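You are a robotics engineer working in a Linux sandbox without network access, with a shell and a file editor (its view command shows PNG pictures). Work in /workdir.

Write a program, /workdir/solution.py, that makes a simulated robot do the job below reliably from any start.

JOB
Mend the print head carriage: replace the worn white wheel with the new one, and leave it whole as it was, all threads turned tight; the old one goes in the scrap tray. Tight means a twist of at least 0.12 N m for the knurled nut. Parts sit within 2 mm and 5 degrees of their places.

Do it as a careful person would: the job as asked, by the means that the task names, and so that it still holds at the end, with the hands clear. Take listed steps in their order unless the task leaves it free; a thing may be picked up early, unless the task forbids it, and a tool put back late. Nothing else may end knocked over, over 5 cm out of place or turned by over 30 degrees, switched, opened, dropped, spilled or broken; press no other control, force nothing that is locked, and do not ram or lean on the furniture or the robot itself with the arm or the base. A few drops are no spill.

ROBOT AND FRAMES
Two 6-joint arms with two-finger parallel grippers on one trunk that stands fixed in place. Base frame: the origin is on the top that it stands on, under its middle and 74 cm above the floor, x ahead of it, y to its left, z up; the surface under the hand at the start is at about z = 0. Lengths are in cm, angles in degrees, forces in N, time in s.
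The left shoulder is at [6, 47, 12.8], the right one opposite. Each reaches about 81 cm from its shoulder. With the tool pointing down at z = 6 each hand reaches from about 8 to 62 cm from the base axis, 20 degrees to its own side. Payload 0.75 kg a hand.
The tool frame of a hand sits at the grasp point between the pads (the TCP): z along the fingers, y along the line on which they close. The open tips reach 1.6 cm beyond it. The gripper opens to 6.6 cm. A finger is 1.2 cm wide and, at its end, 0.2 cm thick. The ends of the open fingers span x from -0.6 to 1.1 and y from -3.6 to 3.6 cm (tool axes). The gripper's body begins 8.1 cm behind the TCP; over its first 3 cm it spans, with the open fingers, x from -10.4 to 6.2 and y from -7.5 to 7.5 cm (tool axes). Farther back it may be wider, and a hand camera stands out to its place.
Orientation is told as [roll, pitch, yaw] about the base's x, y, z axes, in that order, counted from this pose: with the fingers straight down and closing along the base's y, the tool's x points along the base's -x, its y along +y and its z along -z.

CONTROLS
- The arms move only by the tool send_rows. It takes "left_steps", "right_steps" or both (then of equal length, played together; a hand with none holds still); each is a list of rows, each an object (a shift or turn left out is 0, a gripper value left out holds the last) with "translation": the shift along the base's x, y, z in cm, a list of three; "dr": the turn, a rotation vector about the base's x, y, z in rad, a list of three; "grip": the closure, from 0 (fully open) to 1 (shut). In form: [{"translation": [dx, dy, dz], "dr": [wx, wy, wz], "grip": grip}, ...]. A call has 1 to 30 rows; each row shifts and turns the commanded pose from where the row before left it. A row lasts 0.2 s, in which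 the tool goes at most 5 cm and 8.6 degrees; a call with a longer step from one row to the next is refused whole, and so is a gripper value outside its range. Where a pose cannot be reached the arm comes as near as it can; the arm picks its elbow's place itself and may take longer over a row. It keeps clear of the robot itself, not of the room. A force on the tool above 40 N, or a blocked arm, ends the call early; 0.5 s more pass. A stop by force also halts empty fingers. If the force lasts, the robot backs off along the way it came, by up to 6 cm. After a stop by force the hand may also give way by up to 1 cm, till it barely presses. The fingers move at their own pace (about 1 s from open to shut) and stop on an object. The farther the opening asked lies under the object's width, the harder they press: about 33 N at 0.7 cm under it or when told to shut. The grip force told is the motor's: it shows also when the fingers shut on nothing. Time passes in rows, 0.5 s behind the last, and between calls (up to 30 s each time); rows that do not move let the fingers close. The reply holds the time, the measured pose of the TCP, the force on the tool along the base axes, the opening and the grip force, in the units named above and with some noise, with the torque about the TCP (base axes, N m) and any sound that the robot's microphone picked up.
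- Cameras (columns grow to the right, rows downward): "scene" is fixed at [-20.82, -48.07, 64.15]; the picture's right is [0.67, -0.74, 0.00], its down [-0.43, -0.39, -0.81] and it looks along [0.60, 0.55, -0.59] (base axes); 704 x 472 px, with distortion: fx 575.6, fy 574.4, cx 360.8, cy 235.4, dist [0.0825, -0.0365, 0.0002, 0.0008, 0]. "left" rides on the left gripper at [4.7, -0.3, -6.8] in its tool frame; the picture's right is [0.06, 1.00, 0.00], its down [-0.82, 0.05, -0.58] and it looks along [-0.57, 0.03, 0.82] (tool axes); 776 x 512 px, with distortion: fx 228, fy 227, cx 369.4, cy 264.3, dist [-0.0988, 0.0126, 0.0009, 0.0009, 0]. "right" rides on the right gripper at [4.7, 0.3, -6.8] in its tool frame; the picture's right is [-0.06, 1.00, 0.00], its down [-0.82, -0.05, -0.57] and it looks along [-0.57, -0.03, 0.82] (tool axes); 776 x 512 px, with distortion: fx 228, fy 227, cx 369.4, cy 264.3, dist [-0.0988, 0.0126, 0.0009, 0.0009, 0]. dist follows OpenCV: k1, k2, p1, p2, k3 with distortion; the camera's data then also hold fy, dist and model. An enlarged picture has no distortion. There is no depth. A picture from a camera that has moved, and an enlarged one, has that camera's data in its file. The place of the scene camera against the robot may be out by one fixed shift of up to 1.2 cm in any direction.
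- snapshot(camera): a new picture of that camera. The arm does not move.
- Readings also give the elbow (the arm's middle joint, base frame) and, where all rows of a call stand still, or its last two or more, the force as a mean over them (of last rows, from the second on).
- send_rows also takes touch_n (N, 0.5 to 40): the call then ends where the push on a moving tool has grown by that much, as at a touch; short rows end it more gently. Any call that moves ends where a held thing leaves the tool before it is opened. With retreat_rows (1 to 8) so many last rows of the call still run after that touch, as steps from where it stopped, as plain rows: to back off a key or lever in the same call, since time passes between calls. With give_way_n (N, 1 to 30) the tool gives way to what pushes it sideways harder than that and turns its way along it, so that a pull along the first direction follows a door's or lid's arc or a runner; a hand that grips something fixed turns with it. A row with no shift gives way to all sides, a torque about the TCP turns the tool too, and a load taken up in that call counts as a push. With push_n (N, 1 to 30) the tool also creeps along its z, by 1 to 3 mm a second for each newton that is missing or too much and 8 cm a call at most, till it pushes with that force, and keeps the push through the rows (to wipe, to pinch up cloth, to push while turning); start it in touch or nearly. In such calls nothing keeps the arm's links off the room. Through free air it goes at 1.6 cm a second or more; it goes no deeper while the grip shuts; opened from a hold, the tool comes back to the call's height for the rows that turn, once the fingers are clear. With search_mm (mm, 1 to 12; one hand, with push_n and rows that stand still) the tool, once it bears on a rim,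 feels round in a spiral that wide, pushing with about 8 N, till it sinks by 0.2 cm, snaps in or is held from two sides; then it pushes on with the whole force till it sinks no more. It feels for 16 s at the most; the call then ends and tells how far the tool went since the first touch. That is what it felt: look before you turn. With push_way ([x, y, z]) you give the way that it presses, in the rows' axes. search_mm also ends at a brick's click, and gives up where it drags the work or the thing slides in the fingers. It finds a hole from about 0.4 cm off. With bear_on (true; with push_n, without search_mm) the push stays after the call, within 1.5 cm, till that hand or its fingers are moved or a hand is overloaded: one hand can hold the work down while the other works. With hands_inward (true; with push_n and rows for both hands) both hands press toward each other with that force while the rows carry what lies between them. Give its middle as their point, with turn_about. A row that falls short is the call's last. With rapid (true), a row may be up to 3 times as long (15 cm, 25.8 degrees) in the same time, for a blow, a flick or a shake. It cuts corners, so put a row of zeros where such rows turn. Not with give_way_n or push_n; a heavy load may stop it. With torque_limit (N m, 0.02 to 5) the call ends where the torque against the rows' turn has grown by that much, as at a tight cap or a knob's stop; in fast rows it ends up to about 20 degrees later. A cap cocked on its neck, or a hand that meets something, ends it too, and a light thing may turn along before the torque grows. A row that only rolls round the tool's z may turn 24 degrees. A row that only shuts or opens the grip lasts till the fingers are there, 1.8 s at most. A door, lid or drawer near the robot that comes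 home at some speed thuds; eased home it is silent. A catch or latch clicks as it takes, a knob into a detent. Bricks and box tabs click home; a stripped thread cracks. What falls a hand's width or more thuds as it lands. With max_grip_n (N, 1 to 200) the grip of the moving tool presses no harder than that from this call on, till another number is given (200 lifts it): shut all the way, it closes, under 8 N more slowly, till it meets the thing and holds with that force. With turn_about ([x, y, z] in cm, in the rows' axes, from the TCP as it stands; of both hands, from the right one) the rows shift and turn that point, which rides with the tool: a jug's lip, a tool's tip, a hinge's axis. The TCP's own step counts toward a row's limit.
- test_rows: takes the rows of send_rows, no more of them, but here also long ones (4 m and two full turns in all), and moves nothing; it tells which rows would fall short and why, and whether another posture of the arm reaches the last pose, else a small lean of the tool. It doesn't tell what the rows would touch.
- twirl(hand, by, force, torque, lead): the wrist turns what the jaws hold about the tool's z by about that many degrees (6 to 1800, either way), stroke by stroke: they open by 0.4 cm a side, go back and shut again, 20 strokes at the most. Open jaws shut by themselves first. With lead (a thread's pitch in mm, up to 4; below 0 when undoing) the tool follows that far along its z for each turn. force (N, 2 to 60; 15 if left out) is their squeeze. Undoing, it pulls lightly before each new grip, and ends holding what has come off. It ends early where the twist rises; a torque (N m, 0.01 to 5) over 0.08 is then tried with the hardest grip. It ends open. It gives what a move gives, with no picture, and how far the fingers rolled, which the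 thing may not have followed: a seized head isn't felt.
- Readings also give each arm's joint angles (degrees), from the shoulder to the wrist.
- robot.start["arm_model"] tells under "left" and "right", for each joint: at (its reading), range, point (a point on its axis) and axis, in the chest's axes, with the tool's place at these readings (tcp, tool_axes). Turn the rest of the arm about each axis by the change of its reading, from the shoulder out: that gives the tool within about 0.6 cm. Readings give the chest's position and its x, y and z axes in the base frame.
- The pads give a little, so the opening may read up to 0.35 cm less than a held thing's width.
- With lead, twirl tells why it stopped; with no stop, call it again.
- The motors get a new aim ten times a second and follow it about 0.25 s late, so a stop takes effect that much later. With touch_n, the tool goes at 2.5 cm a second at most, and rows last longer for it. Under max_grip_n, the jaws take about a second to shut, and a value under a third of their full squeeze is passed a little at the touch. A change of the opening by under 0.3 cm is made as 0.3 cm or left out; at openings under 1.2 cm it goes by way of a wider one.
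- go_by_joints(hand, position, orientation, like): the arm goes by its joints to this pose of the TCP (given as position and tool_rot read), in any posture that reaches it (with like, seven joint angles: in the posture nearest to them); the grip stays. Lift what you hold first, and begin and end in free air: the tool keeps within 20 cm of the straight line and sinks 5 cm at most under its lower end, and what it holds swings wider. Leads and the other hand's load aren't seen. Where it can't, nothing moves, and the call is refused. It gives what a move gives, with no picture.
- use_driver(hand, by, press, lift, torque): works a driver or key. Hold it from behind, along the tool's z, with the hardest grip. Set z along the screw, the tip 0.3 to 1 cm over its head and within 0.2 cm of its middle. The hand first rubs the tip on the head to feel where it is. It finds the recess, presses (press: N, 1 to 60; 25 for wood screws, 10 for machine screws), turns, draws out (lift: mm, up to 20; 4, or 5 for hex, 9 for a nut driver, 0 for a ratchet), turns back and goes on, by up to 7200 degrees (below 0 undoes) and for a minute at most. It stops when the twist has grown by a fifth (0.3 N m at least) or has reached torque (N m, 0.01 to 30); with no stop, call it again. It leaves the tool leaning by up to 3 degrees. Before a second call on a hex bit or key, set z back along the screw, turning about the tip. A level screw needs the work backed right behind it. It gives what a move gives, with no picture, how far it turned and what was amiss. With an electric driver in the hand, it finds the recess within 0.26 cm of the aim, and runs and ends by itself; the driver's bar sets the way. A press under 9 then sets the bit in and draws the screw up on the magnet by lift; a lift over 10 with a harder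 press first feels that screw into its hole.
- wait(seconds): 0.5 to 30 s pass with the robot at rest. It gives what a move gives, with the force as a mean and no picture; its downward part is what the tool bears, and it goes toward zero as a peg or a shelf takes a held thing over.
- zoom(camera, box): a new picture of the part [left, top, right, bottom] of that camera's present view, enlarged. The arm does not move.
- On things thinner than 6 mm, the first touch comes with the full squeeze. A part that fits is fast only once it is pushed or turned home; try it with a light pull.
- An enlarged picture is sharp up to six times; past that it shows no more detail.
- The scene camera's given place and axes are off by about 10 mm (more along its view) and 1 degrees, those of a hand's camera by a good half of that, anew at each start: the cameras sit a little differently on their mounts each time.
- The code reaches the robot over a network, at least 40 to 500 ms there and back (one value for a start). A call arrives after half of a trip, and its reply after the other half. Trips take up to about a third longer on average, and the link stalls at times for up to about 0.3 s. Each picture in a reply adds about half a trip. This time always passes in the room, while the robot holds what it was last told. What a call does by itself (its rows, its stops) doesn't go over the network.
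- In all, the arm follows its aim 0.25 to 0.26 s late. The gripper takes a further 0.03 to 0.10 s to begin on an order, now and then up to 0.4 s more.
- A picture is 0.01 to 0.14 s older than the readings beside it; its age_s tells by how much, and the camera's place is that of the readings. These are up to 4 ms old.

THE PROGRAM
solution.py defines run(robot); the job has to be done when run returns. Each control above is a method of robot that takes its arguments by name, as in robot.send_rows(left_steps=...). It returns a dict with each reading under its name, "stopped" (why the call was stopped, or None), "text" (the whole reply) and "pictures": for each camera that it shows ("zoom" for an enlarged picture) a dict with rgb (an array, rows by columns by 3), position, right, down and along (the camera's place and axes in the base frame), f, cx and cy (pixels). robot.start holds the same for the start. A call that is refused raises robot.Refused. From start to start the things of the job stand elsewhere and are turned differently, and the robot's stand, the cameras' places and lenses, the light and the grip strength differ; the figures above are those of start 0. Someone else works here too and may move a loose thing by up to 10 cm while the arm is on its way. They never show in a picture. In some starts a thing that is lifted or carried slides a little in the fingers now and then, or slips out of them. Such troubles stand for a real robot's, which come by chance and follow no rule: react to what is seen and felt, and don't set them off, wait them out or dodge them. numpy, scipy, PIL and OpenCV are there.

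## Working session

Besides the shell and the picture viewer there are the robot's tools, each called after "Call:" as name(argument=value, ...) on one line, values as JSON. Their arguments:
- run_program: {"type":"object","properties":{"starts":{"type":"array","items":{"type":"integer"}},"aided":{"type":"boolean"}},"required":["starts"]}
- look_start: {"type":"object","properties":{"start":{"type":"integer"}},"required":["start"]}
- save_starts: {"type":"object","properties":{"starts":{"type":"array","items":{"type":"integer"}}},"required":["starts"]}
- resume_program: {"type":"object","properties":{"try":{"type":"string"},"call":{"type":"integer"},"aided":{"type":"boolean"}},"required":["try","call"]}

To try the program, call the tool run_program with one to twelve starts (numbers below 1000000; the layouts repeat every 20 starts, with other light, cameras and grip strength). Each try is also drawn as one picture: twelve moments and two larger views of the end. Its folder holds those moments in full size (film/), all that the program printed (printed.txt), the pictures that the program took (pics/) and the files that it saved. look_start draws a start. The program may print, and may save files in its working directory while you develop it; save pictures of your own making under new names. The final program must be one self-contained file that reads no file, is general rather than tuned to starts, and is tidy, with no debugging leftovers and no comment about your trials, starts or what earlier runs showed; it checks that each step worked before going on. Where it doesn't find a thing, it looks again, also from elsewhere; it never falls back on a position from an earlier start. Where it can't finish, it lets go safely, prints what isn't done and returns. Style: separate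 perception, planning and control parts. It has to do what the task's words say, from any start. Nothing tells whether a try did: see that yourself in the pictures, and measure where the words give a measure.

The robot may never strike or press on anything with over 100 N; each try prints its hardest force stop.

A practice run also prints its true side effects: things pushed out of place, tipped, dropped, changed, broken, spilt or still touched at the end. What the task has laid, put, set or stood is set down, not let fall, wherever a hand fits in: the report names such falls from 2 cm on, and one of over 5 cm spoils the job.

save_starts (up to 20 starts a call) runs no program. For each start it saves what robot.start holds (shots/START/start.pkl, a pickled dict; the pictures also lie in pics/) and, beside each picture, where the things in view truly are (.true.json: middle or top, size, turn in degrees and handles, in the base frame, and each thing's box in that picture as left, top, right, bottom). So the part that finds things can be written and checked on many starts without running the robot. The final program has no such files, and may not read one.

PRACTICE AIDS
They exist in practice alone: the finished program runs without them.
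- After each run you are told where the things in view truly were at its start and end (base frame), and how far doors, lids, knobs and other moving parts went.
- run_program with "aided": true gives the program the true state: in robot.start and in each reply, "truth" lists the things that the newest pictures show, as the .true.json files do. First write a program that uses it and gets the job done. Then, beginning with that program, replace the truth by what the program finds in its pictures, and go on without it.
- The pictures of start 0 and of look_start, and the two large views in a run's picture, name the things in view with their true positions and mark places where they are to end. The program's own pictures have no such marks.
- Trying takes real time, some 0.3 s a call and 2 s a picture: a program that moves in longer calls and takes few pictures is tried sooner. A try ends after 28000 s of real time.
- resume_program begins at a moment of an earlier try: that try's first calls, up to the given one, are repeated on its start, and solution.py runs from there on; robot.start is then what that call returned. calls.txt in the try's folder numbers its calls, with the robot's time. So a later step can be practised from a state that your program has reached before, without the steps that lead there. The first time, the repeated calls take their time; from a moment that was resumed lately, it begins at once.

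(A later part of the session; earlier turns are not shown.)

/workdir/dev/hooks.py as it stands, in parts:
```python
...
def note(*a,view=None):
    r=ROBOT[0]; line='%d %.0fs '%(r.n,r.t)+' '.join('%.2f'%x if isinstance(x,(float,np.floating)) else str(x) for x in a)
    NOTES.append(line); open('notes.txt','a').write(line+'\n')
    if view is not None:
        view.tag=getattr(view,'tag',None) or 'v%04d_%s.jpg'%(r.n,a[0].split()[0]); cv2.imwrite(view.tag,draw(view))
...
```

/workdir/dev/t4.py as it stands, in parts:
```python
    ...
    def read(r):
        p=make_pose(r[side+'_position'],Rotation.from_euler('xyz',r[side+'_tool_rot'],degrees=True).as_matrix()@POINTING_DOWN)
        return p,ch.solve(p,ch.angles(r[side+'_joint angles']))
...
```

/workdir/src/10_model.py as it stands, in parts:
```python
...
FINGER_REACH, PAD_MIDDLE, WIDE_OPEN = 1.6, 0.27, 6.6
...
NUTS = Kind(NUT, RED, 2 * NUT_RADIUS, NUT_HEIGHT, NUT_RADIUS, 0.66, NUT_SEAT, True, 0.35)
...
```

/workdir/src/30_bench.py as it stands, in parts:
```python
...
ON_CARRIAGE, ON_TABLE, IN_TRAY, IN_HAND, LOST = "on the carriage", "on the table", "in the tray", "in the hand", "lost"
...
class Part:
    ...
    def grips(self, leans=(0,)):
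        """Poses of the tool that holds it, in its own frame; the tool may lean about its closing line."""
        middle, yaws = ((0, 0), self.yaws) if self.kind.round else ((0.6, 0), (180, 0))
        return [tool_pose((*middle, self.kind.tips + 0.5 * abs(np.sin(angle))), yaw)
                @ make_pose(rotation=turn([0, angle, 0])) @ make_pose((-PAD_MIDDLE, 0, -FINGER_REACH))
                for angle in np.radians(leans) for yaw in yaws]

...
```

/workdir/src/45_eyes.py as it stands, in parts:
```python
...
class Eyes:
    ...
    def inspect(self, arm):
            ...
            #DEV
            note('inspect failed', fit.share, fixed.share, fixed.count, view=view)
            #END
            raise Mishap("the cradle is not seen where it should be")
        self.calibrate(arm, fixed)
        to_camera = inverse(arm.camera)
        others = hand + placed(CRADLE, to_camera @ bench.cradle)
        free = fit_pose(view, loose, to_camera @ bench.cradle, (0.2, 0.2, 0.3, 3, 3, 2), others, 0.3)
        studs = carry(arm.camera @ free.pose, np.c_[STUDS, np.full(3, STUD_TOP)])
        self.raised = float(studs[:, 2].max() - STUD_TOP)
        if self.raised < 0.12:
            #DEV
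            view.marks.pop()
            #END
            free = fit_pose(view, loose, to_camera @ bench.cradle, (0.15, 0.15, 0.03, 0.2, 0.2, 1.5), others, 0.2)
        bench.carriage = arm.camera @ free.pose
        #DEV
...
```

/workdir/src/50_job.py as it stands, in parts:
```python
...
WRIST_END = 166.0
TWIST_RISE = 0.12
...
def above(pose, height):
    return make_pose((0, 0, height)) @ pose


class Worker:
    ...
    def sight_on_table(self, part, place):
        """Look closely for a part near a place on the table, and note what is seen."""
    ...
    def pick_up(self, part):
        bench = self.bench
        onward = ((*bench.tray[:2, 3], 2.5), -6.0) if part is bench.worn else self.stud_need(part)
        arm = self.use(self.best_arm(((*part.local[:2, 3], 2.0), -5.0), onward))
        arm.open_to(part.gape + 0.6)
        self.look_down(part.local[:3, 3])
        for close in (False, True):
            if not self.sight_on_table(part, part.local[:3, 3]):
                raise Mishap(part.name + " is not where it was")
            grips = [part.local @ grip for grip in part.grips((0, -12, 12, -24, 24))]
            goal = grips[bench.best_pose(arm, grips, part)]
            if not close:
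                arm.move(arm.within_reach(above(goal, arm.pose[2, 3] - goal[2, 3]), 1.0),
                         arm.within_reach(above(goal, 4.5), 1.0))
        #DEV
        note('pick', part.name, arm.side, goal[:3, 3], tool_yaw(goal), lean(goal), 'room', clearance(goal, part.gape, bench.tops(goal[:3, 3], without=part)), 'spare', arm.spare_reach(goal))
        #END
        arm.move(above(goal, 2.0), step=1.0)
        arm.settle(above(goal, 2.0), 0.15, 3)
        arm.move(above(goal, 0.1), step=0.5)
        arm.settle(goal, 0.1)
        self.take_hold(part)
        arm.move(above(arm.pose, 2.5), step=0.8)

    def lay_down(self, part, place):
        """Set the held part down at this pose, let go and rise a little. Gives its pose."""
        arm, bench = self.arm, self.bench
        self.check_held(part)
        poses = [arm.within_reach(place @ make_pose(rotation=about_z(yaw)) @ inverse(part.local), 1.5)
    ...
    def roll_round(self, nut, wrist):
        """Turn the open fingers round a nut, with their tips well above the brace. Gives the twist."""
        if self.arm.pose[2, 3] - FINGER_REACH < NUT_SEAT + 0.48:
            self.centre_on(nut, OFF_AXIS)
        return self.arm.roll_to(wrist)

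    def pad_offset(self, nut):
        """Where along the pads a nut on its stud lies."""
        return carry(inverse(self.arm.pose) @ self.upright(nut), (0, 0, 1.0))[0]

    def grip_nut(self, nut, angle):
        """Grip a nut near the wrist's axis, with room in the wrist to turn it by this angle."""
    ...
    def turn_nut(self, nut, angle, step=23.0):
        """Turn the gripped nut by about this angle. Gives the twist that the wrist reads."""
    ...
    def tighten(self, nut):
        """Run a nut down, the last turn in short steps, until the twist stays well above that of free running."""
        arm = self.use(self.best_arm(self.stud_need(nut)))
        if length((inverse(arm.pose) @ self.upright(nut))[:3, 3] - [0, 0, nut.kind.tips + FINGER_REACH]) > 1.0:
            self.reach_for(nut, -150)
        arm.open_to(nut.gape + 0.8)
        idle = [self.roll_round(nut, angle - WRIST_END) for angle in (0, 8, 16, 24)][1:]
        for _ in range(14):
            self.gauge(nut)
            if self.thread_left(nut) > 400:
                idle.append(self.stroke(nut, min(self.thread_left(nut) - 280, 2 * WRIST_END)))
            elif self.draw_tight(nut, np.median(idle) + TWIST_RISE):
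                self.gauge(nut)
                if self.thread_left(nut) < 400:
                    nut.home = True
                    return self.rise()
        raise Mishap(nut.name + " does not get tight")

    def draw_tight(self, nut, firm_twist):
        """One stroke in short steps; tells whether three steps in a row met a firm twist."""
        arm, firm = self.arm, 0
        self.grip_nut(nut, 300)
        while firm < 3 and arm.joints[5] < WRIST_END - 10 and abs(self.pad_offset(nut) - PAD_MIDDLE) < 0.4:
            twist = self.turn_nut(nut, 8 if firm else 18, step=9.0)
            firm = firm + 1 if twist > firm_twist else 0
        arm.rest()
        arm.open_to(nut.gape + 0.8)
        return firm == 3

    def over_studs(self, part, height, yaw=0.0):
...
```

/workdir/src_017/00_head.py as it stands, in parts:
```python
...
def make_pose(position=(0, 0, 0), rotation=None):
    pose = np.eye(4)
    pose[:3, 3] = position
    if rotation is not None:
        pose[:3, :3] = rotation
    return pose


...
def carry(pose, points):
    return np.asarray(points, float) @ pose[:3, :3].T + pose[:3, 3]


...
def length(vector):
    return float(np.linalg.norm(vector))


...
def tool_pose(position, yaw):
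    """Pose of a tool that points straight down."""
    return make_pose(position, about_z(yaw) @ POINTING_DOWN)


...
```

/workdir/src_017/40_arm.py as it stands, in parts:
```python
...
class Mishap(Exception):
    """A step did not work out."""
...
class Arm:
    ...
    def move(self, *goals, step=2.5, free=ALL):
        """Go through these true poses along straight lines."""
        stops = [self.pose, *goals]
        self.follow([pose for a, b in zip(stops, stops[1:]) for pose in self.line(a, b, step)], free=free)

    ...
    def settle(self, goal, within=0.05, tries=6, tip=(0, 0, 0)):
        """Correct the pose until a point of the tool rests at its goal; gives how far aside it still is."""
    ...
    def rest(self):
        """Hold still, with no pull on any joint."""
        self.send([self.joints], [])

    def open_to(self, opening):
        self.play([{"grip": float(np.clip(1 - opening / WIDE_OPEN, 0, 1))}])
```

```bash
cd /workdir && rm -rf src_019 && cp -r src src_019 && python3 - <<'EOF'
import re
def sub(path, old, new):
    s=open(path).read()
    assert s.count(old)==1, (path, old, s.count(old))
    open(path,'w').write(s.replace(old,new))
J='src/50_job.py'
sub(J,'''        idle = [self.roll_round(nut, angle - WRIST_END) for angle in (0, 8, 16, 24)][1:]
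        for _ in range(14):
''','''        idle, twists = [self.roll_round(nut, angle - WRIST_END) for angle in (0, 8, 16, 24)][1:], []
        for _ in range(14):
''')
sub(J,'''            elif self.draw_tight(nut, np.median(idle) + TWIST_RISE):''','''            elif self.draw_tight(nut, twists, np.median(idle) + TWIST_RISE):''')
sub(J,'''    def draw_tight(self, nut, firm_twist):
        """One stroke in short steps; tells whether three steps in a row met a firm twist."""
        arm, firm = self.arm, 0
        self.grip_nut(nut, 300)
        while firm < 3 and arm.joints[5] < WRIST_END - 10 and abs(self.pad_offset(nut) - PAD_MIDDLE) < 0.4:
            twist = self.turn_nut(nut, 8 if firm else 18, step=9.0)
            firm = firm + 1 if twist > firm_twist else 0
        arm.rest()
        arm.open_to(nut.gape + 0.8)
        return firm == 3
''','''    def draw_tight(self, nut, twists, firm_twist):
        """One stroke in short steps, whose twists join the list; tells whether the last five were firm on average."""
        arm, firm = self.arm, False
        self.grip_nut(nut, 300)
        while not firm and arm.joints[5] < WRIST_END - 10 and abs(self.pad_offset(nut) - PAD_MIDDLE) < 0.4:
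            twists.append(self.turn_nut(nut, 15, step=9.0))
            firm = len(twists) >= 5 and np.mean(twists[-5:]) > firm_twist and min(twists[-2:]) > firm_twist - 0.06
        arm.rest()
        arm.open_to(nut.gape + 0.8)
        return firm
''')
sub(J,'''        arm.settle(above(goal, 2.0), 0.15, 3)
        arm.move(above(goal, 0.1), step=0.5)
''','''        arm.settle(above(goal, 2.0), 0.15, 3)
        place = part.local[:3, 3]
        if not self.sight_on_table(part, place) or length(part.local[:2, 3] - place[:2]) > 0.3:
            raise Mishap(part.name + " has moved")
        goal = make_pose(part.local[:3, 3] - place) @ goal
        #DEV
        note('last look', part.local[:3, 3] - place)
        #END
        arm.move(above(goal, 0.1), step=0.5)
''')
B='src/30_bench.py'
sub(B,'''        return [tool_pose((*middle, self.kind.tips + 0.5 * abs(np.sin(angle))), yaw)
''','''        tips = self.kind.tips - 0.2 * (self.kind is NUTS and self.state == ON_TABLE)
        return [tool_pose((*middle, tips + 0.5 * abs(np.sin(angle))), yaw)
''')
E='src/45_eyes.py'
sub(E,'''        studs = carry(arm.camera @ free.pose''','''        if free.share < 0.3:
            #DEV
            note('inspect failed carriage', free.share, free.count, view=view)
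            #END
            raise Mishap("the carriage is not seen seated in its cradle")
        studs = carry(arm.camera @ free.pose''')
EOF
grep -h " inspect " runs/01[5-9]_start*/notes.txt | awk '{print $5}' | sort -n | head -20 | tr '\n' ' '; python3 dev/build.py dev; cat dev/hooks.py
```

```text
0.45 0.55 0.57 0.57 0.58 0.61 0.61 0.65 0.65 0.66 0.66 0.66 0.67 0.67 0.68 0.68 0.68 0.68 0.69 0.69 1935 lines
import pickle,base64,zlib,traceback
np.set_printoptions(precision=2,suppress=True,linewidth=200)
class Log:
    def __init__(s,robot): s.r=robot; s.start=robot.start; s.Refused=robot.Refused; s.calls=[]; s.n=0; s.t=0; s.states={}
    def __getattr__(s,name):
        if name.startswith('__'): raise AttributeError(name)
        def f(**k):
            if name in('zoom','snapshot') and JOB[0] is not None: s.states[s.n+1]=freeze(JOB[0])
            r=getattr(s.r,name)(**k); s.n+=1; s.t=r.get('time',s.t)
            s.calls.append((s.n,name,k,{a:b for a,b in r.items() if a not in('pictures','text')})); return r
        return f
    def save(s): pickle.dump(({a:b for a,b in s.start.items() if a!='pictures'},s.calls),open('log.pkl','wb')); open('states.z','wb').write(zlib.compress(pickle.dumps(s.states)))
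def draw(v):
    im=np.ascontiguousarray(v.rgb.clip(0,255).astype(np.uint8)[:,:,::-1])
    for px,n,off,hit in v.marks:
        for p,h in zip(px,hit): cv2.circle(im,tuple(np.round(p*16).astype(int)),12,(0,255,0) if h else (255,0,255),-1,cv2.LINE_AA,4)
    return im
NOTES=[]; ROBOT=[None]; JOB=[None]
def note(*a,view=None):
    r=ROBOT[0]; line='%d %.0fs '%(r.n,r.t)+' '.join('%.2f'%x if isinstance(x,(float,np.floating)) else str(x) for x in a)
    NOTES.append(line); open('notes.txt','a').write(line+'\n')
    if view is not None:
        view.tag=getattr(view,'tag',None) or 'v%04d_%s.jpg'%(r.n,a[0].split()[0]); cv2.imwrite(view.tag,draw(view))
def deg(g): return np.r_[g[:3]*10,np.degrees(g[3:])].round(1)
def show_map(b):
    im=np.zeros(GRID.shape[:2]+(3,),np.uint8); im[b.bare]=(110,150,180)
    for x,y,z in b.tops(np.array([30,0]),99): cv2.circle(im,(int((y+50)/CELL),int(x/CELL)),1,(255-int(z*9),0,int(z*9)),-1)
    cv2.imwrite('map%04d.png'%ROBOT[0].n,im[::-1,::-1])
def truth_near(reply,pose):
    t=reply.get('truth')
    if not t: return ''
    t=t if isinstance(t,list) else sum(t.values(),[])
    t=[x for x in t if x['name'] in('wheel','worn white wheel','knurled nut','wheel brace')]
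    if not t: return ''
    x=min(t,key=lambda x:length(np.array(x['centre'])-pose[:3,3]-[0,0,.6]))
    return '<%s %s y%s t%s>'%(x['name'][-5:],x['centre'],x['yaw'],x['tilt'])
KINDS=[NUTS,WHEELS,WORN_WHEELS,BRACES]
def freeze(job):
    b=job.bench; P=lambda p:dict(vars(p),kind=[k is p.kind for k in KINDS].index(True))
    return dict(parts=[P(p) for p in b.parts],bench={k:v for k,v in vars(b).items() if k not in('nuts','wheels','brace','spare','parts','worn')},
      arms=[dict({k:v for k,v in vars(a).items() if k not in('robot','reply','lens','chain')},chain=vars(a.chain),lens=dict(a.lens,rgb=a.lens['rgb'].shape)) for a in job.arms],
      arm=job.arms.index(job.arm) if job.arm else None,worn=b.parts.index(b.worn) if b.worn else None,n=ROBOT[0].n)
def thaw(d,robot):
    job=Worker.__new__(Worker); job.bench=b=Bench(); job.eyes=Eyes(b); vars(b).update(d['bench']); job.arms=[]
    for p,v in zip(b.parts,d['parts']): vars(p).update(v,kind=KINDS[v['kind']])
    for v in d['arms']:
        a=Arm.__new__(Arm); vars(a).update(v); a.chain=Kinematics.__new__(Kinematics); vars(a.chain).update(v['chain']); a.lens['rgb']=np.zeros(v['lens']['rgb'],np.uint8); a.robot=robot; job.arms.append(a)
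        if a.side+'_position' in robot.start: a.note(robot.start)
    job.arm=job.arms[d['arm']] if d['arm'] is not None else None; b.worn=b.parts[d['worn']] if d['worn'] is not None else None; robot.n=d['n']
    return job
STATE=None; STOP=None
class Enough(Exception): pass
def checkpoint(what):
    open('state%04d.txt'%ROBOT[0].n,'wb').write(base64.b64encode(zlib.compress(pickle.dumps(freeze(JOB[0]))))); note('===',what)
    if STOP and what.startswith(STOP): raise Enough()
def adopt(bench,worker):
    JOB[0]=thaw(pickle.loads(zlib.decompress(base64.b64decode(STATE))),ROBOT[0]) if STATE else worker
    return JOB[0].bench,JOB[0]
_run=run; _Worker_init=Worker.__init__
def run(robot):
    robot=ROBOT[0]=Log(robot)
    if STATE: Worker.__init__=Worker.survey=lambda *a:None
    try: _run(robot); note('=== end')
    except Enough: print('enough')
    except Exception as e:
        note(traceback.format_exc()); print('CRASH',repr(e))
    finally: robot.save()
```

Call:
run_program(starts=[49,52,54,55,56,69,72,74,75,76,61,65], aided=true)

```text
start 49: the program ran to its end; ended at 1110 s after 860 calls; force stops 0; side effects: none; picture: runs/020_start49/film.png
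truly, at the start (base frame, cm): wheel middle [21.3, -15.1, 0.5], turned 164.0 degrees; wheel middle [27.0, 2.6, 6.0], turned -90.0 degrees; wheel middle [27.0, -2.6, 6.0], turned -90.0 degrees; wheel brace middle [24.0, 0.0, 7.4], turned -90.0 degrees; knurled nut middle [21.0, 0.0, 9.1], turned -90.0 degrees; knurled nut middle [27.0, 2.6, 9.1], turned -90.0 degrees; knurled nut middle [27.0, -2.6, 9.1], turned -90.0 degrees; worn white wheel middle [21.0, 0.0, 6.0], turned -90.0 degrees; scrap top [26.4, 12.4, 0.4], turned 173.0 degrees; spare print head middle [24.0, 0.0, 5.3], turned -90.0 degrees; scrap tray middle [26.4, 12.4, 1.1], turned 173.0 degrees; carriage leaflet middle [52.8, -0.9, 13.3], turned -93.0 degrees; motor pinion middle [29.0, -37.0, 0.7], turned -90.0 degrees; belt pulley middle [36.5, -37.5, 0.7], turned -90.0 degrees; double gear middle [21.0, -36.0, 1.2], turned -90.0 degrees; output gear middle [30.0, -45.0, 2.0], turned -90.0 degrees
truly, at the end (base frame, cm): wheel middle [21.0, 0.0, 6.0], turned 147.0 degrees; wheel middle [27.0, 2.5, 6.0], turned -90.0 degrees; wheel middle [27.0, -2.6, 6.0], turned -91.0 degrees; wheel brace middle [24.0, 0.0, 7.4], turned -91.0 degrees; knurled nut middle [21.0, 0.0, 9.1], turned 87.0 degrees; knurled nut middle [27.0, 2.6, 9.1], turned -97.0 degrees; knurled nut middle [27.0, -2.6, 9.1], turned -55.0 degrees; worn white wheel middle [26.6, 12.3, 0.9], turned -6.0 degrees; scrap top [26.4, 12.4, 0.4], turned 173.0 degrees; double gear middle [21.0, -36.0, 1.2], turned -90.0 degrees; double gear middle [21.0, -45.0, 1.2], turned -90.0 degrees; motor pinion middle [29.0, -37.0, 0.7], turned -90.0 degrees; motor shaft middle [22.5, -56.4, 6.9], turned to -0.0 degrees (shut 0.0, open 360.0);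 output gear middle [30.0, -45.0, 2.0], turned -90.0 degrees; belt pulley middle [36.5, -37.5, 0.7], turned -90.0 degrees; gearbox frame middle [22.5, -62.0, 6.1], turned -90.0 degrees
truly, parts that move: motor shaft turns from 0 (shut) to 360 (open) degrees: -0 at the start, -0 to -0 on the way, -0 at the end
The wheel is replaced and the nuts are tight.

start 52: the program ran to its end; ended at 1460 s after 826 calls; force stops 0; side effects: none; picture: runs/020_start52/film.png
truly, at the start (base frame, cm): wheel middle [16.0, -13.7, 0.5], turned 18.0 degrees; wheel middle [27.0, 2.6, 6.0], turned -90.0 degrees; wheel middle [27.0, -2.6, 6.0], turned -90.0 degrees; wheel brace middle [24.0, 0.0, 7.4], turned -90.0 degrees; knurled nut middle [21.0, 0.0, 9.1], turned -90.0 degrees; knurled nut middle [27.0, 2.6, 9.1], turned -90.0 degrees; knurled nut middle [27.0, -2.6, 9.1], turned -90.0 degrees; worn white wheel middle [21.0, 0.0, 6.0], turned -90.0 degrees; scrap top [25.0, 17.0, 0.4], turned -90.0 degrees; carriage leaflet middle [46.4, -5.2, 13.3], turned -79.0 degrees; scrap tray middle [25.0, 17.0, 1.1], turned -90.0 degrees; spare print head middle [24.0, 0.0, 5.3], turned -90.0 degrees; motor pinion middle [29.0, -37.0, 0.7], turned -90.0 degrees; belt pulley middle [36.5, -37.5, 0.7], turned -90.0 degrees; double gear middle [21.0, -36.0, 1.2], turned -90.0 degrees; output gear middle [30.0, -45.0, 2.0], turned -90.0 degrees
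truly, at the end (base frame, cm): wheel middle [21.0, 0.1, 6.0], turned 47.0 degrees; wheel middle [27.0, 2.6, 6.0], turned -90.0 degrees; wheel middle [27.0, -2.6, 6.0], turned -92.0 degrees; wheel brace middle [24.0, 0.0, 7.4], turned -90.0 degrees; knurled nut middle [21.0, 0.0, 9.1], turned -92.0 degrees; knurled nut middle [27.0, 2.6, 9.1], turned 89.0 degrees; knurled nut middle [27.0, -2.6, 9.1], turned 56.0 degrees; worn white wheel middle [25.3, 17.3, 0.9], turned -75.0 degrees; scrap top [25.0, 17.5, 0.4], turned -90.0 degrees; double gear middle [21.0, -36.0, 1.2], turned -90.0 degrees; double gear middle [21.0, -45.0, 1.2], turned -90.0 degrees; motor shaft middle [22.5, -56.4, 6.9], turned to -0.0 degrees (shut 0.0, open 360.0); motor pinion middle [29.0, -37.0, 0.7], turned -90.0 degrees; output gear middle [30.0, -45.0, 2.0], turned -90.0 degrees; scrap tray middle [25.0, 17.5, 1.1], turned -90.0 degrees; belt pulley middle [36.5, -37.5, 0.7], turned -90.0 degrees
truly, parts that move: motor shaft turns from 0 (shut) to 360 (open) degrees: -0 at the start, -0 to -0 on the way, -0 at the end
The wheel is replaced and the nuts are tight.

start 54: the program ran to its end; ended at 1204 s after 792 calls; force stops 0; side effects: none; picture: runs/020_start54/film.png
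truly, at the start (base frame, cm): wheel middle [19.4, -11.9, 0.5], turned -49.0 degrees; wheel middle [32.0, -2.4, 6.0], turned -90.0 degrees; wheel middle [32.0, -7.6, 6.0], turned -90.0 degrees; wheel brace middle [29.0, -5.0, 7.4], turned -90.0 degrees; knurled nut middle [26.0, -5.0, 9.1], turned -90.0 degrees; knurled nut middle [32.0, -2.4, 9.1], turned -90.0 degrees; knurled nut middle [32.0, -7.6, 9.1], turned -90.0 degrees; worn white wheel middle [26.0, -5.0, 6.0], turned -90.0 degrees; scrap top [30.0, 12.0, 0.4], turned -90.0 degrees; scrap tray middle [30.0, 12.0, 1.1], turned -90.0 degrees; spare print head middle [29.0, -5.0, 5.3], turned -90.0 degrees; carriage leaflet middle [54.9, 7.9, 13.3], turned -94.0 degrees; motor pinion middle [34.0, -42.0, 0.7], turned -90.0 degrees; belt pulley middle [41.5, -42.5, 0.7], turned -90.0 degrees; double gear middle [26.0, -41.0, 1.2], turned -90.0 degrees; output gear middle [35.0, -50.0, 2.0], turned -90.0 degrees
truly, at the end (base frame, cm): wheel middle [26.0, -5.0, 6.0], turned -49.0 degrees; wheel middle [32.0, -2.4, 6.0], turned -91.0 degrees; wheel middle [32.0, -7.6, 6.0], turned -91.0 degrees; wheel brace middle [29.0, -5.0, 7.4], turned -90.0 degrees; knurled nut middle [26.0, -5.0, 9.1], turned 74.0 degrees; knurled nut middle [32.0, -2.4, 9.1], turned 75.0 degrees; knurled nut middle [32.0, -7.6, 9.1], turned 73.0 degrees; worn white wheel middle [30.5, 13.1, 0.9], turned -179.0 degrees; scrap top [30.0, 12.1, 0.4], turned -90.0 degrees; double gear middle [26.0, -41.0, 1.2], turned -90.0 degrees; double gear middle [26.0, -50.0, 1.2], turned -90.0 degrees; motor pinion middle [34.0, -42.0, 0.7], turned -90.0 degrees; motor shaft middle [27.5, -61.4, 6.9], turned to -0.0 degrees (shut 0.0, open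 360.0); output gear middle [35.0, -50.0, 2.0], turned -90.0 degrees; scrap tray middle [30.0, 12.1, 1.1], turned -90.0 degrees; belt pulley middle [41.5, -42.5, 0.7], turned -90.0 degrees
truly, parts that move: motor shaft turns from 0 (shut) to 360 (open) degrees: -0 at the start, -0 to -0 on the way, -0 at the end
The wheel is replaced and the nuts are tight.

start 55: the program ran to its end; ended at 1088 s after 854 calls; force stops 0; side effects: none; picture: runs/020_start55/film.png
truly, at the start (base frame, cm): wheel middle [11.2, 10.0, 0.5], turned -44.0 degrees; wheel middle [27.0, 7.6, 6.0], turned -90.0 degrees; wheel middle [27.0, 2.4, 6.0], turned -90.0 degrees; wheel brace middle [24.0, 5.0, 7.4], turned -90.0 degrees; knurled nut middle [21.0, 5.0, 9.1], turned -90.0 degrees; knurled nut middle [27.0, 7.6, 9.1], turned -90.0 degrees; knurled nut middle [27.0, 2.4, 9.1], turned -90.0 degrees; worn white wheel middle [21.0, 5.0, 6.0], turned -90.0 degrees; scrap top [25.0, 22.0, 0.4], turned -90.0 degrees; spare print head middle [24.0, 5.0, 5.3], turned -90.0 degrees; carriage leaflet middle [49.5, 1.6, 13.3], turned -99.0 degrees; scrap tray middle [25.0, 22.0, 1.1], turned -90.0 degrees; double gear middle [21.0, -31.0, 1.2], turned -90.0 degrees; motor pinion middle [29.0, -32.0, 0.7], turned -90.0 degrees; belt pulley middle [36.5, -32.5, 0.7], turned -90.0 degrees; output gear middle [30.0, -40.0, 2.0], turned -90.0 degrees
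truly, at the end (base frame, cm): wheel middle [21.0, 5.1, 6.0], turned 47.0 degrees; wheel middle [27.0, 7.6, 6.0], turned -91.0 degrees; wheel middle [26.9, 2.4, 6.0], turned -91.0 degrees; wheel brace middle [24.0, 5.0, 7.4], turned -91.0 degrees; knurled nut middle [21.0, 5.0, 9.1], turned -60.0 degrees; knurled nut middle [27.0, 7.6, 9.1], turned 121.0 degrees; knurled nut middle [27.0, 2.4, 9.1], turned 76.0 degrees; worn white wheel middle [25.0, 22.2, 0.9], turned -72.0 degrees; scrap top [25.0, 22.2, 0.4], turned -90.0 degrees; motor shaft middle [22.5, -51.4, 6.9], turned to -0.0 degrees (shut 0.0, open 360.0); double gear middle [21.0, -31.0, 1.2], turned -90.0 degrees; double gear middle [21.0, -40.0, 1.2], turned -90.0 degrees; motor pinion middle [29.0, -32.0, 0.7], turned -90.0 degrees; output gear middle [30.0, -40.0, 2.0], turned -90.0 degrees; scrap tray middle [25.0, 22.2, 1.1], turned -90.0 degrees; gearbox frame middle [22.5, -57.0, 6.1], turned -90.0 degrees
truly, parts that move: motor shaft turns from 0 (shut) to 360 (open) degrees: -0 at the start, -0 to -0 on the way, -0 at the end
The wheel is replaced and the nuts are tight.

start 56: the program ran to its end; ended at 1138 s after 840 calls; force stops 0; side effects: none; picture: runs/020_start56/film.png
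truly, at the start (base frame, cm): wheel middle [28.4, -11.6, 0.5], turned 102.0 degrees; wheel middle [32.0, 2.6, 6.0], turned -90.0 degrees; wheel middle [32.0, -2.6, 6.0], turned -90.0 degrees; wheel brace middle [29.0, 0.0, 7.4], turned -90.0 degrees; knurled nut middle [26.0, 0.0, 9.1], turned -90.0 degrees; knurled nut middle [32.0, 2.6, 9.1], turned -90.0 degrees; knurled nut middle [32.0, -2.6, 9.1], turned -90.0 degrees; worn white wheel middle [26.0, 0.0, 6.0], turned -90.0 degrees; scrap top [33.3, 12.0, 0.4], turned 81.0 degrees; scrap tray middle [33.3, 12.0, 1.1], turned 81.0 degrees; spare print head middle [29.0, 0.0, 5.3], turned -90.0 degrees; carriage leaflet middle [55.4, 1.0, 13.3], turned -97.0 degrees; double gear middle [26.0, -36.0, 1.2], turned -90.0 degrees; motor pinion middle [34.0, -37.0, 0.7], turned -90.0 degrees; belt pulley middle [41.5, -37.5, 0.7], turned -90.0 degrees; output gear middle [35.0, -45.0, 2.0], turned -90.0 degrees
truly, at the end (base frame, cm): wheel middle [26.0, 0.1, 6.0], turned 133.0 degrees; wheel middle [32.0, 2.6, 6.0], turned -90.0 degrees; wheel middle [32.0, -2.6, 6.0], turned -91.0 degrees; wheel brace middle [29.0, 0.0, 7.4], turned -91.0 degrees; knurled nut middle [26.0, 0.0, 9.1], turned 31.0 degrees; knurled nut middle [32.0, 2.6, 9.1], turned 102.0 degrees; knurled nut middle [32.0, -2.6, 9.1], turned 164.0 degrees; worn white wheel middle [33.5, 11.8, 0.9], turned -98.0 degrees; scrap top [33.3, 12.0, 0.4], turned 81.0 degrees; double gear middle [26.0, -36.0, 1.2], turned -90.0 degrees; double gear middle [26.0, -45.0, 1.2], turned -90.0 degrees; motor shaft middle [27.5, -56.4, 6.9], turned to -0.0 degrees (shut 0.0, open 360.0); motor pinion middle [34.0, -37.0, 0.7], turned -90.0 degrees; output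 gear middle [35.0, -45.0, 2.0], turned -90.0 degrees; belt pulley middle [41.5, -37.5, 0.7], turned -90.0 degrees; gearbox frame middle [27.5, -62.0, 6.1], turned -90.0 degrees
truly, parts that move: motor shaft turns from 0 (shut) to 360 (open) degrees: -0 at the start, -0 to -0 on the way, -0 at the end
The wheel is replaced and the nuts are tight.

start 69: the program ran to its end; ended at 1279 s after 864 calls; force stops 0; side effects: none; picture: runs/020_start69/film.png
truly, at the start (base frame, cm): wheel middle [21.3, -15.1, 0.5], turned 164.0 degrees; wheel middle [27.0, 2.6, 6.0], turned -90.0 degrees; wheel middle [27.0, -2.6, 6.0], turned -90.0 degrees; wheel brace middle [24.0, 0.0, 7.4], turned -90.0 degrees; knurled nut middle [21.0, 0.0, 9.1], turned -90.0 degrees; knurled nut middle [27.0, 2.6, 9.1], turned -90.0 degrees; knurled nut middle [27.0, -2.6, 9.1], turned -90.0 degrees; worn white wheel middle [21.0, 0.0, 6.0], turned -90.0 degrees; scrap top [26.4, 12.4, 0.4], turned 173.0 degrees; scrap tray middle [26.4, 12.4, 1.1], turned 173.0 degrees; spare print head middle [24.0, 0.0, 5.3], turned -90.0 degrees; carriage leaflet middle [52.8, -0.9, 13.3], turned -93.0 degrees; motor pinion middle [29.0, -37.0, 0.7], turned -90.0 degrees; double gear middle [21.0, -36.0, 1.2], turned -90.0 degrees; belt pulley middle [36.5, -37.5, 0.7], turned -90.0 degrees; output gear middle [30.0, -45.0, 2.0], turned -90.0 degrees
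truly, at the end (base frame, cm): wheel middle [21.0, 0.0, 6.0], turned 148.0 degrees; wheel middle [27.0, 2.6, 6.0], turned -91.0 degrees; wheel middle [27.0, -2.6, 6.0], turned -91.0 degrees; wheel brace middle [24.0, 0.0, 7.4], turned -91.0 degrees; knurled nut middle [21.0, 0.0, 9.1], turned 150.0 degrees; knurled nut middle [27.0, 2.6, 9.1], turned 85.0 degrees; knurled nut middle [27.0, -2.6, 9.1], turned -109.0 degrees; worn white wheel middle [26.5, 12.4, 0.9], turned -8.0 degrees; scrap top [26.4, 12.4, 0.4], turned 173.0 degrees; double gear middle [21.0, -36.0, 1.2], turned -90.0 degrees; double gear middle [21.0, -45.0, 1.2], turned -90.0 degrees; motor pinion middle [29.0, -37.0, 0.7], turned -90.0 degrees; motor shaft middle [22.5, -56.4, 6.9], turned to -0.0 degrees (shut 0.0, open 360.0); output gear middle [30.0, -45.0, 2.0], turned -90.0 degrees; belt pulley middle [36.5, -37.5, 0.7], turned -90.0 degrees; gearbox frame middle [22.5, -62.0, 6.1], turned -90.0 degrees
truly, parts that move: motor shaft turns from 0 (shut) to 360 (open) degrees: -0 at the start, -0 to -0 on the way, -0 at the end
The wheel is replaced and the nuts are tight.

start 72: the program ran to its end; ended at 1089 s after 820 calls; force stops 0; side effects: none; picture: runs/020_start72/film.png
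truly, at the start (base frame, cm): wheel middle [16.0, -13.7, 0.5], turned 18.0 degrees; wheel middle [27.0, 2.6, 6.0], turned -90.0 degrees; wheel middle [27.0, -2.6, 6.0], turned -90.0 degrees; wheel brace middle [24.0, 0.0, 7.4], turned -90.0 degrees; knurled nut middle [21.0, 0.0, 9.1], turned -90.0 degrees; knurled nut middle [27.0, 2.6, 9.1], turned -90.0 degrees; knurled nut middle [27.0, -2.6, 9.1], turned -90.0 degrees; worn white wheel middle [21.0, 0.0, 6.0], turned -90.0 degrees; scrap top [25.0, 17.0, 0.4], turned -90.0 degrees; carriage leaflet middle [46.4, -5.2, 13.3], turned -79.0 degrees; scrap tray middle [25.0, 17.0, 1.1], turned -90.0 degrees; spare print head middle [24.0, 0.0, 5.3], turned -90.0 degrees; motor pinion middle [29.0, -37.0, 0.7], turned -90.0 degrees; belt pulley middle [36.5, -37.5, 0.7], turned -90.0 degrees; double gear middle [21.0, -36.0, 1.2], turned -90.0 degrees; output gear middle [30.0, -45.0, 2.0], turned -90.0 degrees
truly, at the end (base frame, cm): wheel middle [21.0, 0.0, 6.0], turned 47.0 degrees; wheel middle [27.0, 2.6, 6.0], turned -90.0 degrees; wheel middle [27.0, -2.6, 6.0], turned -93.0 degrees; wheel brace middle [24.0, 0.0, 7.4], turned -90.0 degrees; knurled nut middle [21.0, 0.0, 9.1], turned -76.0 degrees; knurled nut middle [27.0, 2.6, 9.1], turned 92.0 degrees; knurled nut middle [27.0, -2.6, 9.1], turned 134.0 degrees; worn white wheel middle [25.0, 16.9, 0.9], turned -75.0 degrees; scrap top [25.0, 17.0, 0.4], turned -90.0 degrees; double gear middle [21.0, -36.0, 1.2], turned -90.0 degrees; double gear middle [21.0, -45.0, 1.2], turned -90.0 degrees; motor pinion middle [29.0, -37.0, 0.7], turned -90.0 degrees; motor shaft middle [22.5, -56.4, 6.9], turned to -0.0 degrees (shut 0.0, open 360.0);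 output gear middle [30.0, -45.0, 2.0], turned -90.0 degrees; belt pulley middle [36.5, -37.5, 0.7], turned -90.0 degrees; scrap tray middle [25.0, 17.0, 1.1], turned -90.0 degrees
truly, parts that move: motor shaft turns from 0 (shut) to 360 (open) degrees: -0 at the start, -0 to -0 on the way, -0 at the end
The wheel is replaced and the nuts are tight.

start 74: the program ran to its end; ended at 1050 s after 806 calls; force stops 0; side effects: none; picture: runs/020_start74/film.png
truly, at the start (base frame, cm): wheel middle [19.4, -11.9, 0.5], turned -49.0 degrees; wheel middle [32.0, -2.4, 6.0], turned -90.0 degrees; wheel middle [32.0, -7.6, 6.0], turned -90.0 degrees; wheel brace middle [29.0, -5.0, 7.4], turned -90.0 degrees; knurled nut middle [26.0, -5.0, 9.1], turned -90.0 degrees; knurled nut middle [32.0, -2.4, 9.1], turned -90.0 degrees; knurled nut middle [32.0, -7.6, 9.1], turned -90.0 degrees; worn white wheel middle [26.0, -5.0, 6.0], turned -90.0 degrees; scrap top [30.0, 12.0, 0.4], turned -90.0 degrees; spare print head middle [29.0, -5.0, 5.3], turned -90.0 degrees; scrap tray middle [30.0, 12.0, 1.1], turned -90.0 degrees; carriage leaflet middle [54.9, 7.9, 13.3], turned -94.0 degrees; double gear middle [26.0, -41.0, 1.2], turned -90.0 degrees; motor pinion middle [34.0, -42.0, 0.7], turned -90.0 degrees; belt pulley middle [41.5, -42.5, 0.7], turned -90.0 degrees; double gear middle [26.0, -50.0, 1.2], turned -90.0 degrees
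truly, at the end (base frame, cm): wheel middle [26.0, -4.9, 6.0], turned -96.0 degrees; wheel middle [32.0, -2.4, 6.0], turned -90.0 degrees; wheel middle [32.0, -7.6, 6.0], turned -91.0 degrees; wheel brace middle [29.0, -5.0, 7.4], turned -90.0 degrees; knurled nut middle [26.0, -5.0, 9.1], turned 73.0 degrees; knurled nut middle [32.0, -2.4, 9.1], turned 89.0 degrees; knurled nut middle [32.0, -7.6, 9.1], turned -16.0 degrees; worn white wheel middle [30.2, 12.5, 0.9], turned 180.0 degrees; scrap top [30.0, 12.0, 0.4], turned -90.0 degrees; double gear middle [26.0, -41.0, 1.2], turned -90.0 degrees; double gear middle [26.0, -50.0, 1.2], turned -90.0 degrees; motor pinion middle [34.0, -42.0, 0.7], turned -90.0 degrees; motor shaft middle [27.5, -61.4, 6.9], turned to -0.0 degrees (shut 0.0, open 360.0); output gear middle [35.0, -50.0, 2.0], turned -90.0 degrees; scrap tray middle [30.0, 12.0, 1.1], turned -90.0 degrees; belt pulley middle [41.5, -42.5, 0.7], turned -90.0 degrees
truly, parts that move: motor shaft turns from 0 (shut) to 360 (open) degrees: -0 at the start, -0 to -0 on the way, -0 at the end
The wheel is replaced and the nuts are tight.

start 75: the program ran to its end; ended at 1189 s after 781 calls; force stops 0; side effects: none; picture: runs/020_start75/film.png
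truly, at the start (base frame, cm): wheel middle [11.2, 10.0, 0.5], turned -44.0 degrees; wheel middle [27.0, 7.6, 6.0], turned -90.0 degrees; wheel middle [27.0, 2.4, 6.0], turned -90.0 degrees; wheel brace middle [24.0, 5.0, 7.4], turned -90.0 degrees; knurled nut middle [21.0, 5.0, 9.1], turned -90.0 degrees; knurled nut middle [27.0, 7.6, 9.1], turned -90.0 degrees; knurled nut middle [27.0, 2.4, 9.1], turned -90.0 degrees; worn white wheel middle [21.0, 5.0, 6.0], turned -90.0 degrees; scrap top [25.0, 22.0, 0.4], turned -90.0 degrees; spare print head middle [24.0, 5.0, 5.3], turned -90.0 degrees; carriage leaflet middle [49.5, 1.6, 13.3], turned -99.0 degrees; scrap tray middle [25.0, 22.0, 1.1], turned -90.0 degrees; double gear middle [21.0, -31.0, 1.2], turned -90.0 degrees; motor pinion middle [29.0, -32.0, 0.7], turned -90.0 degrees; belt pulley middle [36.5, -32.5, 0.7], turned -90.0 degrees; output gear middle [30.0, -40.0, 2.0], turned -90.0 degrees
truly, at the end (base frame, cm): wheel middle [21.0, 5.0, 6.0], turned -118.0 degrees; wheel middle [27.0, 7.5, 6.0], turned -90.0 degrees; wheel middle [26.9, 2.4, 6.0], turned -91.0 degrees; wheel brace middle [24.0, 5.0, 7.4], turned -91.0 degrees; knurled nut middle [21.0, 5.0, 9.1], turned -71.0 degrees; knurled nut middle [27.0, 7.6, 9.1], turned 43.0 degrees; knurled nut middle [27.0, 2.4, 9.1], turned 79.0 degrees; worn white wheel middle [25.1, 21.8, 0.9], turned -77.0 degrees; scrap top [25.0, 22.0, 0.4], turned -90.0 degrees; motor shaft middle [22.5, -51.4, 6.9], turned to -0.0 degrees (shut 0.0, open 360.0); double gear middle [21.0, -31.0, 1.2], turned -90.0 degrees; double gear middle [21.0, -40.0, 1.2], turned -90.0 degrees; motor pinion middle [29.0, -32.0, 0.7], turned -90.0 degrees; output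 gear middle [30.0, -40.0, 2.0], turned -90.0 degrees; scrap tray middle [25.0, 22.0, 1.1], turned -90.0 degrees; gearbox frame middle [22.5, -57.0, 6.1], turned -90.0 degrees
truly, parts that move: motor shaft turns from 0 (shut) to 360 (open) degrees: -0 at the start, -0 to -0 on the way, -0 at the end
The wheel is replaced and the nuts are tight.

start 76: the program ran to its end; ended at 1127 s after 899 calls; force stops 0; side effects: none; picture: runs/020_start76/film.png
truly, at the start (base frame, cm): wheel middle [28.4, -11.6, 0.5], turned 102.0 degrees; wheel middle [32.0, 2.6, 6.0], turned -90.0 degrees; wheel middle [32.0, -2.6, 6.0], turned -90.0 degrees; wheel brace middle [29.0, 0.0, 7.4], turned -90.0 degrees; knurled nut middle [26.0, 0.0, 9.1], turned -90.0 degrees; knurled nut middle [32.0, 2.6, 9.1], turned -90.0 degrees; knurled nut middle [32.0, -2.6, 9.1], turned -90.0 degrees; worn white wheel middle [26.0, 0.0, 6.0], turned -90.0 degrees; scrap top [33.3, 12.0, 0.4], turned 81.0 degrees; spare print head middle [29.0, 0.0, 5.3], turned -90.0 degrees; scrap tray middle [33.3, 12.0, 1.1], turned 81.0 degrees; carriage leaflet middle [55.4, 1.0, 13.3], turned -97.0 degrees; double gear middle [26.0, -36.0, 1.2], turned -90.0 degrees; motor pinion middle [34.0, -37.0, 0.7], turned -90.0 degrees; belt pulley middle [41.5, -37.5, 0.7], turned -90.0 degrees; output gear middle [35.0, -45.0, 2.0], turned -90.0 degrees
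truly, at the end (base frame, cm): wheel middle [26.0, 0.1, 6.0], turned 104.0 degrees; wheel middle [32.0, 2.5, 6.0], turned -89.0 degrees; wheel middle [31.9, -2.6, 6.0], turned -91.0 degrees; wheel brace middle [29.0, 0.0, 7.4], turned -91.0 degrees; knurled nut middle [26.0, 0.0, 9.1], turned 28.0 degrees; knurled nut middle [32.0, 2.6, 9.1], turned 91.0 degrees; knurled nut middle [32.0, -2.6, 9.1], turned 42.0 degrees; worn white wheel middle [33.5, 11.9, 0.9], turned -97.0 degrees; scrap top [33.3, 12.0, 0.4], turned 81.0 degrees; double gear middle [26.0, -36.0, 1.2], turned -90.0 degrees; double gear middle [26.0, -45.0, 1.2], turned -90.0 degrees; motor shaft middle [27.5, -56.4, 6.9], turned to -0.0 degrees (shut 0.0, open 360.0); motor pinion middle [34.0, -37.0, 0.7], turned -90.0 degrees; output gear middle [35.0, -45.0, 2.0], turned -90.0 degrees; belt pulley middle [41.5, -37.5, 0.7], turned -90.0 degrees; gearbox frame middle [27.5, -62.0, 6.1], turned -90.0 degrees
truly, parts that move: motor shaft turns from 0 (shut) to 360 (open) degrees: -0 at the start, -0 to -0 on the way, -0 at the end
Trouble (pick up the new wheel): the new wheel has moved
The wheel is replaced and the nuts are tight.

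start 61: the program ran to its end; ended at 1277 s after 819 calls; force stops 0; side effects: none; picture: runs/020_start61/film.png
truly, at the start (base frame, cm): wheel middle [12.6, -15.8, 0.5], turned 82.0 degrees; wheel middle [27.0, 2.6, 6.0], turned -90.0 degrees; wheel middle [27.0, -2.6, 6.0], turned -90.0 degrees; wheel brace middle [24.0, 0.0, 7.4], turned -90.0 degrees; knurled nut middle [21.0, 0.0, 9.1], turned -90.0 degrees; knurled nut middle [27.0, 2.6, 9.1], turned -90.0 degrees; knurled nut middle [27.0, -2.6, 9.1], turned -90.0 degrees; worn white wheel middle [21.0, 0.0, 6.0], turned -90.0 degrees; scrap top [31.0, 11.8, 0.4], turned 10.0 degrees; scrap tray middle [31.0, 11.8, 1.1], turned 10.0 degrees; carriage leaflet middle [53.0, -9.3, 13.3], turned -89.0 degrees; spare print head middle [24.0, 0.0, 5.3], turned -90.0 degrees; motor pinion middle [29.0, -37.0, 0.7], turned -90.0 degrees; belt pulley middle [36.5, -37.5, 0.7], turned -90.0 degrees; double gear middle [21.0, -36.0, 1.2], turned -90.0 degrees; output gear middle [30.0, -45.0, 2.0], turned -90.0 degrees
truly, at the end (base frame, cm): wheel middle [21.0, 0.1, 6.0], turned 50.0 degrees; wheel middle [27.0, 2.6, 6.0], turned -91.0 degrees; wheel middle [27.0, -2.6, 6.0], turned -92.0 degrees; wheel brace middle [24.0, 0.0, 7.4], turned -91.0 degrees; knurled nut middle [21.0, 0.0, 9.1], turned -93.0 degrees; knurled nut middle [27.0, 2.6, 9.1], turned 85.0 degrees; knurled nut middle [27.0, -2.6, 9.1], turned 102.0 degrees; worn white wheel middle [31.0, 11.5, 0.9], turned -33.0 degrees; scrap top [31.0, 11.8, 0.4], turned 10.0 degrees; double gear middle [21.0, -36.0, 1.2], turned -90.0 degrees; double gear middle [21.0, -45.0, 1.2], turned -90.0 degrees; motor pinion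 middle [29.0, -37.0, 0.7], turned -90.0 degrees; motor shaft middle [22.5, -56.4, 6.9], turned to -0.0 degrees (shut 0.0, open 360.0); output gear middle [30.0, -45.0, 2.0], turned -90.0 degrees; belt pulley middle [36.5, -37.5, 0.7], turned -90.0 degrees; ball bearing middle [38.0, -45.5, 0.5], turned -90.0 degrees
truly, parts that move: motor shaft turns from 0 (shut) to 360 (open) degrees: -0 at the start, -0 to -0 on the way, -0 at the end
The wheel is replaced and the nuts are tight.

start 65: the program ran to its end; ended at 1469 s after 827 calls; force stops 0; side effects: none; picture: runs/020_start65/film.png
truly, at the start (base frame, cm): wheel middle [32.5, -9.0, 0.5], turned -155.0 degrees; wheel middle [27.0, 2.6, 6.0], turned -90.0 degrees; wheel middle [27.0, -2.6, 6.0], turned -90.0 degrees; wheel brace middle [24.0, 0.0, 7.4], turned -90.0 degrees; knurled nut middle [21.0, 0.0, 9.1], turned -90.0 degrees; knurled nut middle [27.0, 2.6, 9.1], turned -90.0 degrees; knurled nut middle [27.0, -2.6, 9.1], turned -90.0 degrees; worn white wheel middle [21.0, 0.0, 6.0], turned -90.0 degrees; scrap top [25.4, 12.3, 0.4], turned 172.0 degrees; scrap tray middle [25.4, 12.3, 1.1], turned 172.0 degrees; carriage leaflet middle [52.0, 4.7, 13.3], turned -81.0 degrees; spare print head middle [24.0, 0.0, 5.3], turned -90.0 degrees; motor pinion middle [29.0, -37.0, 0.7], turned -90.0 degrees; belt pulley middle [36.5, -37.5, 0.7], turned -90.0 degrees; double gear middle [21.0, -36.0, 1.2], turned -90.0 degrees; output gear middle [30.0, -45.0, 2.0], turned -90.0 degrees
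truly, at the end (base frame, cm): wheel middle [21.0, 0.1, 6.0], turned 143.0 degrees; wheel middle [27.0, 2.6, 6.0], turned -90.0 degrees; wheel middle [27.0, -2.5, 6.0], turned -91.0 degrees; wheel brace middle [24.0, 0.1, 7.4], turned -90.0 degrees; knurled nut middle [21.0, 0.0, 9.1], turned -107.0 degrees; knurled nut middle [27.0, 2.6, 9.1], turned 130.0 degrees; knurled nut middle [27.0, -2.6, 9.1], turned 31.0 degrees; worn white wheel middle [25.6, 12.0, 0.9], turned 7.0 degrees; scrap top [25.4, 12.3, 0.4], turned 172.0 degrees; double gear middle [21.0, -36.0, 1.2], turned -90.0 degrees; double gear middle [21.0, -45.0, 1.2], turned -90.0 degrees; motor pinion middle [29.0, -37.0, 0.7], turned -90.0 degrees; motor shaft middle [22.5, -56.4, 6.9], turned to -0.0 degrees (shut 0.0, open 360.0); output gear middle [30.0, -45.0, 2.0], turned -90.0 degrees; belt pulley middle [36.5, -37.5, 0.7], turned -90.0 degrees; gearbox frame middle [22.5, -62.0, 6.1], turned -90.0 degrees
truly, parts that move: motor shaft turns from 0 (shut) to 360 (open) degrees: -0 at the start, -0 to -0 on the way, -0 at the end
The wheel is replaced and the nuts are tight.
```

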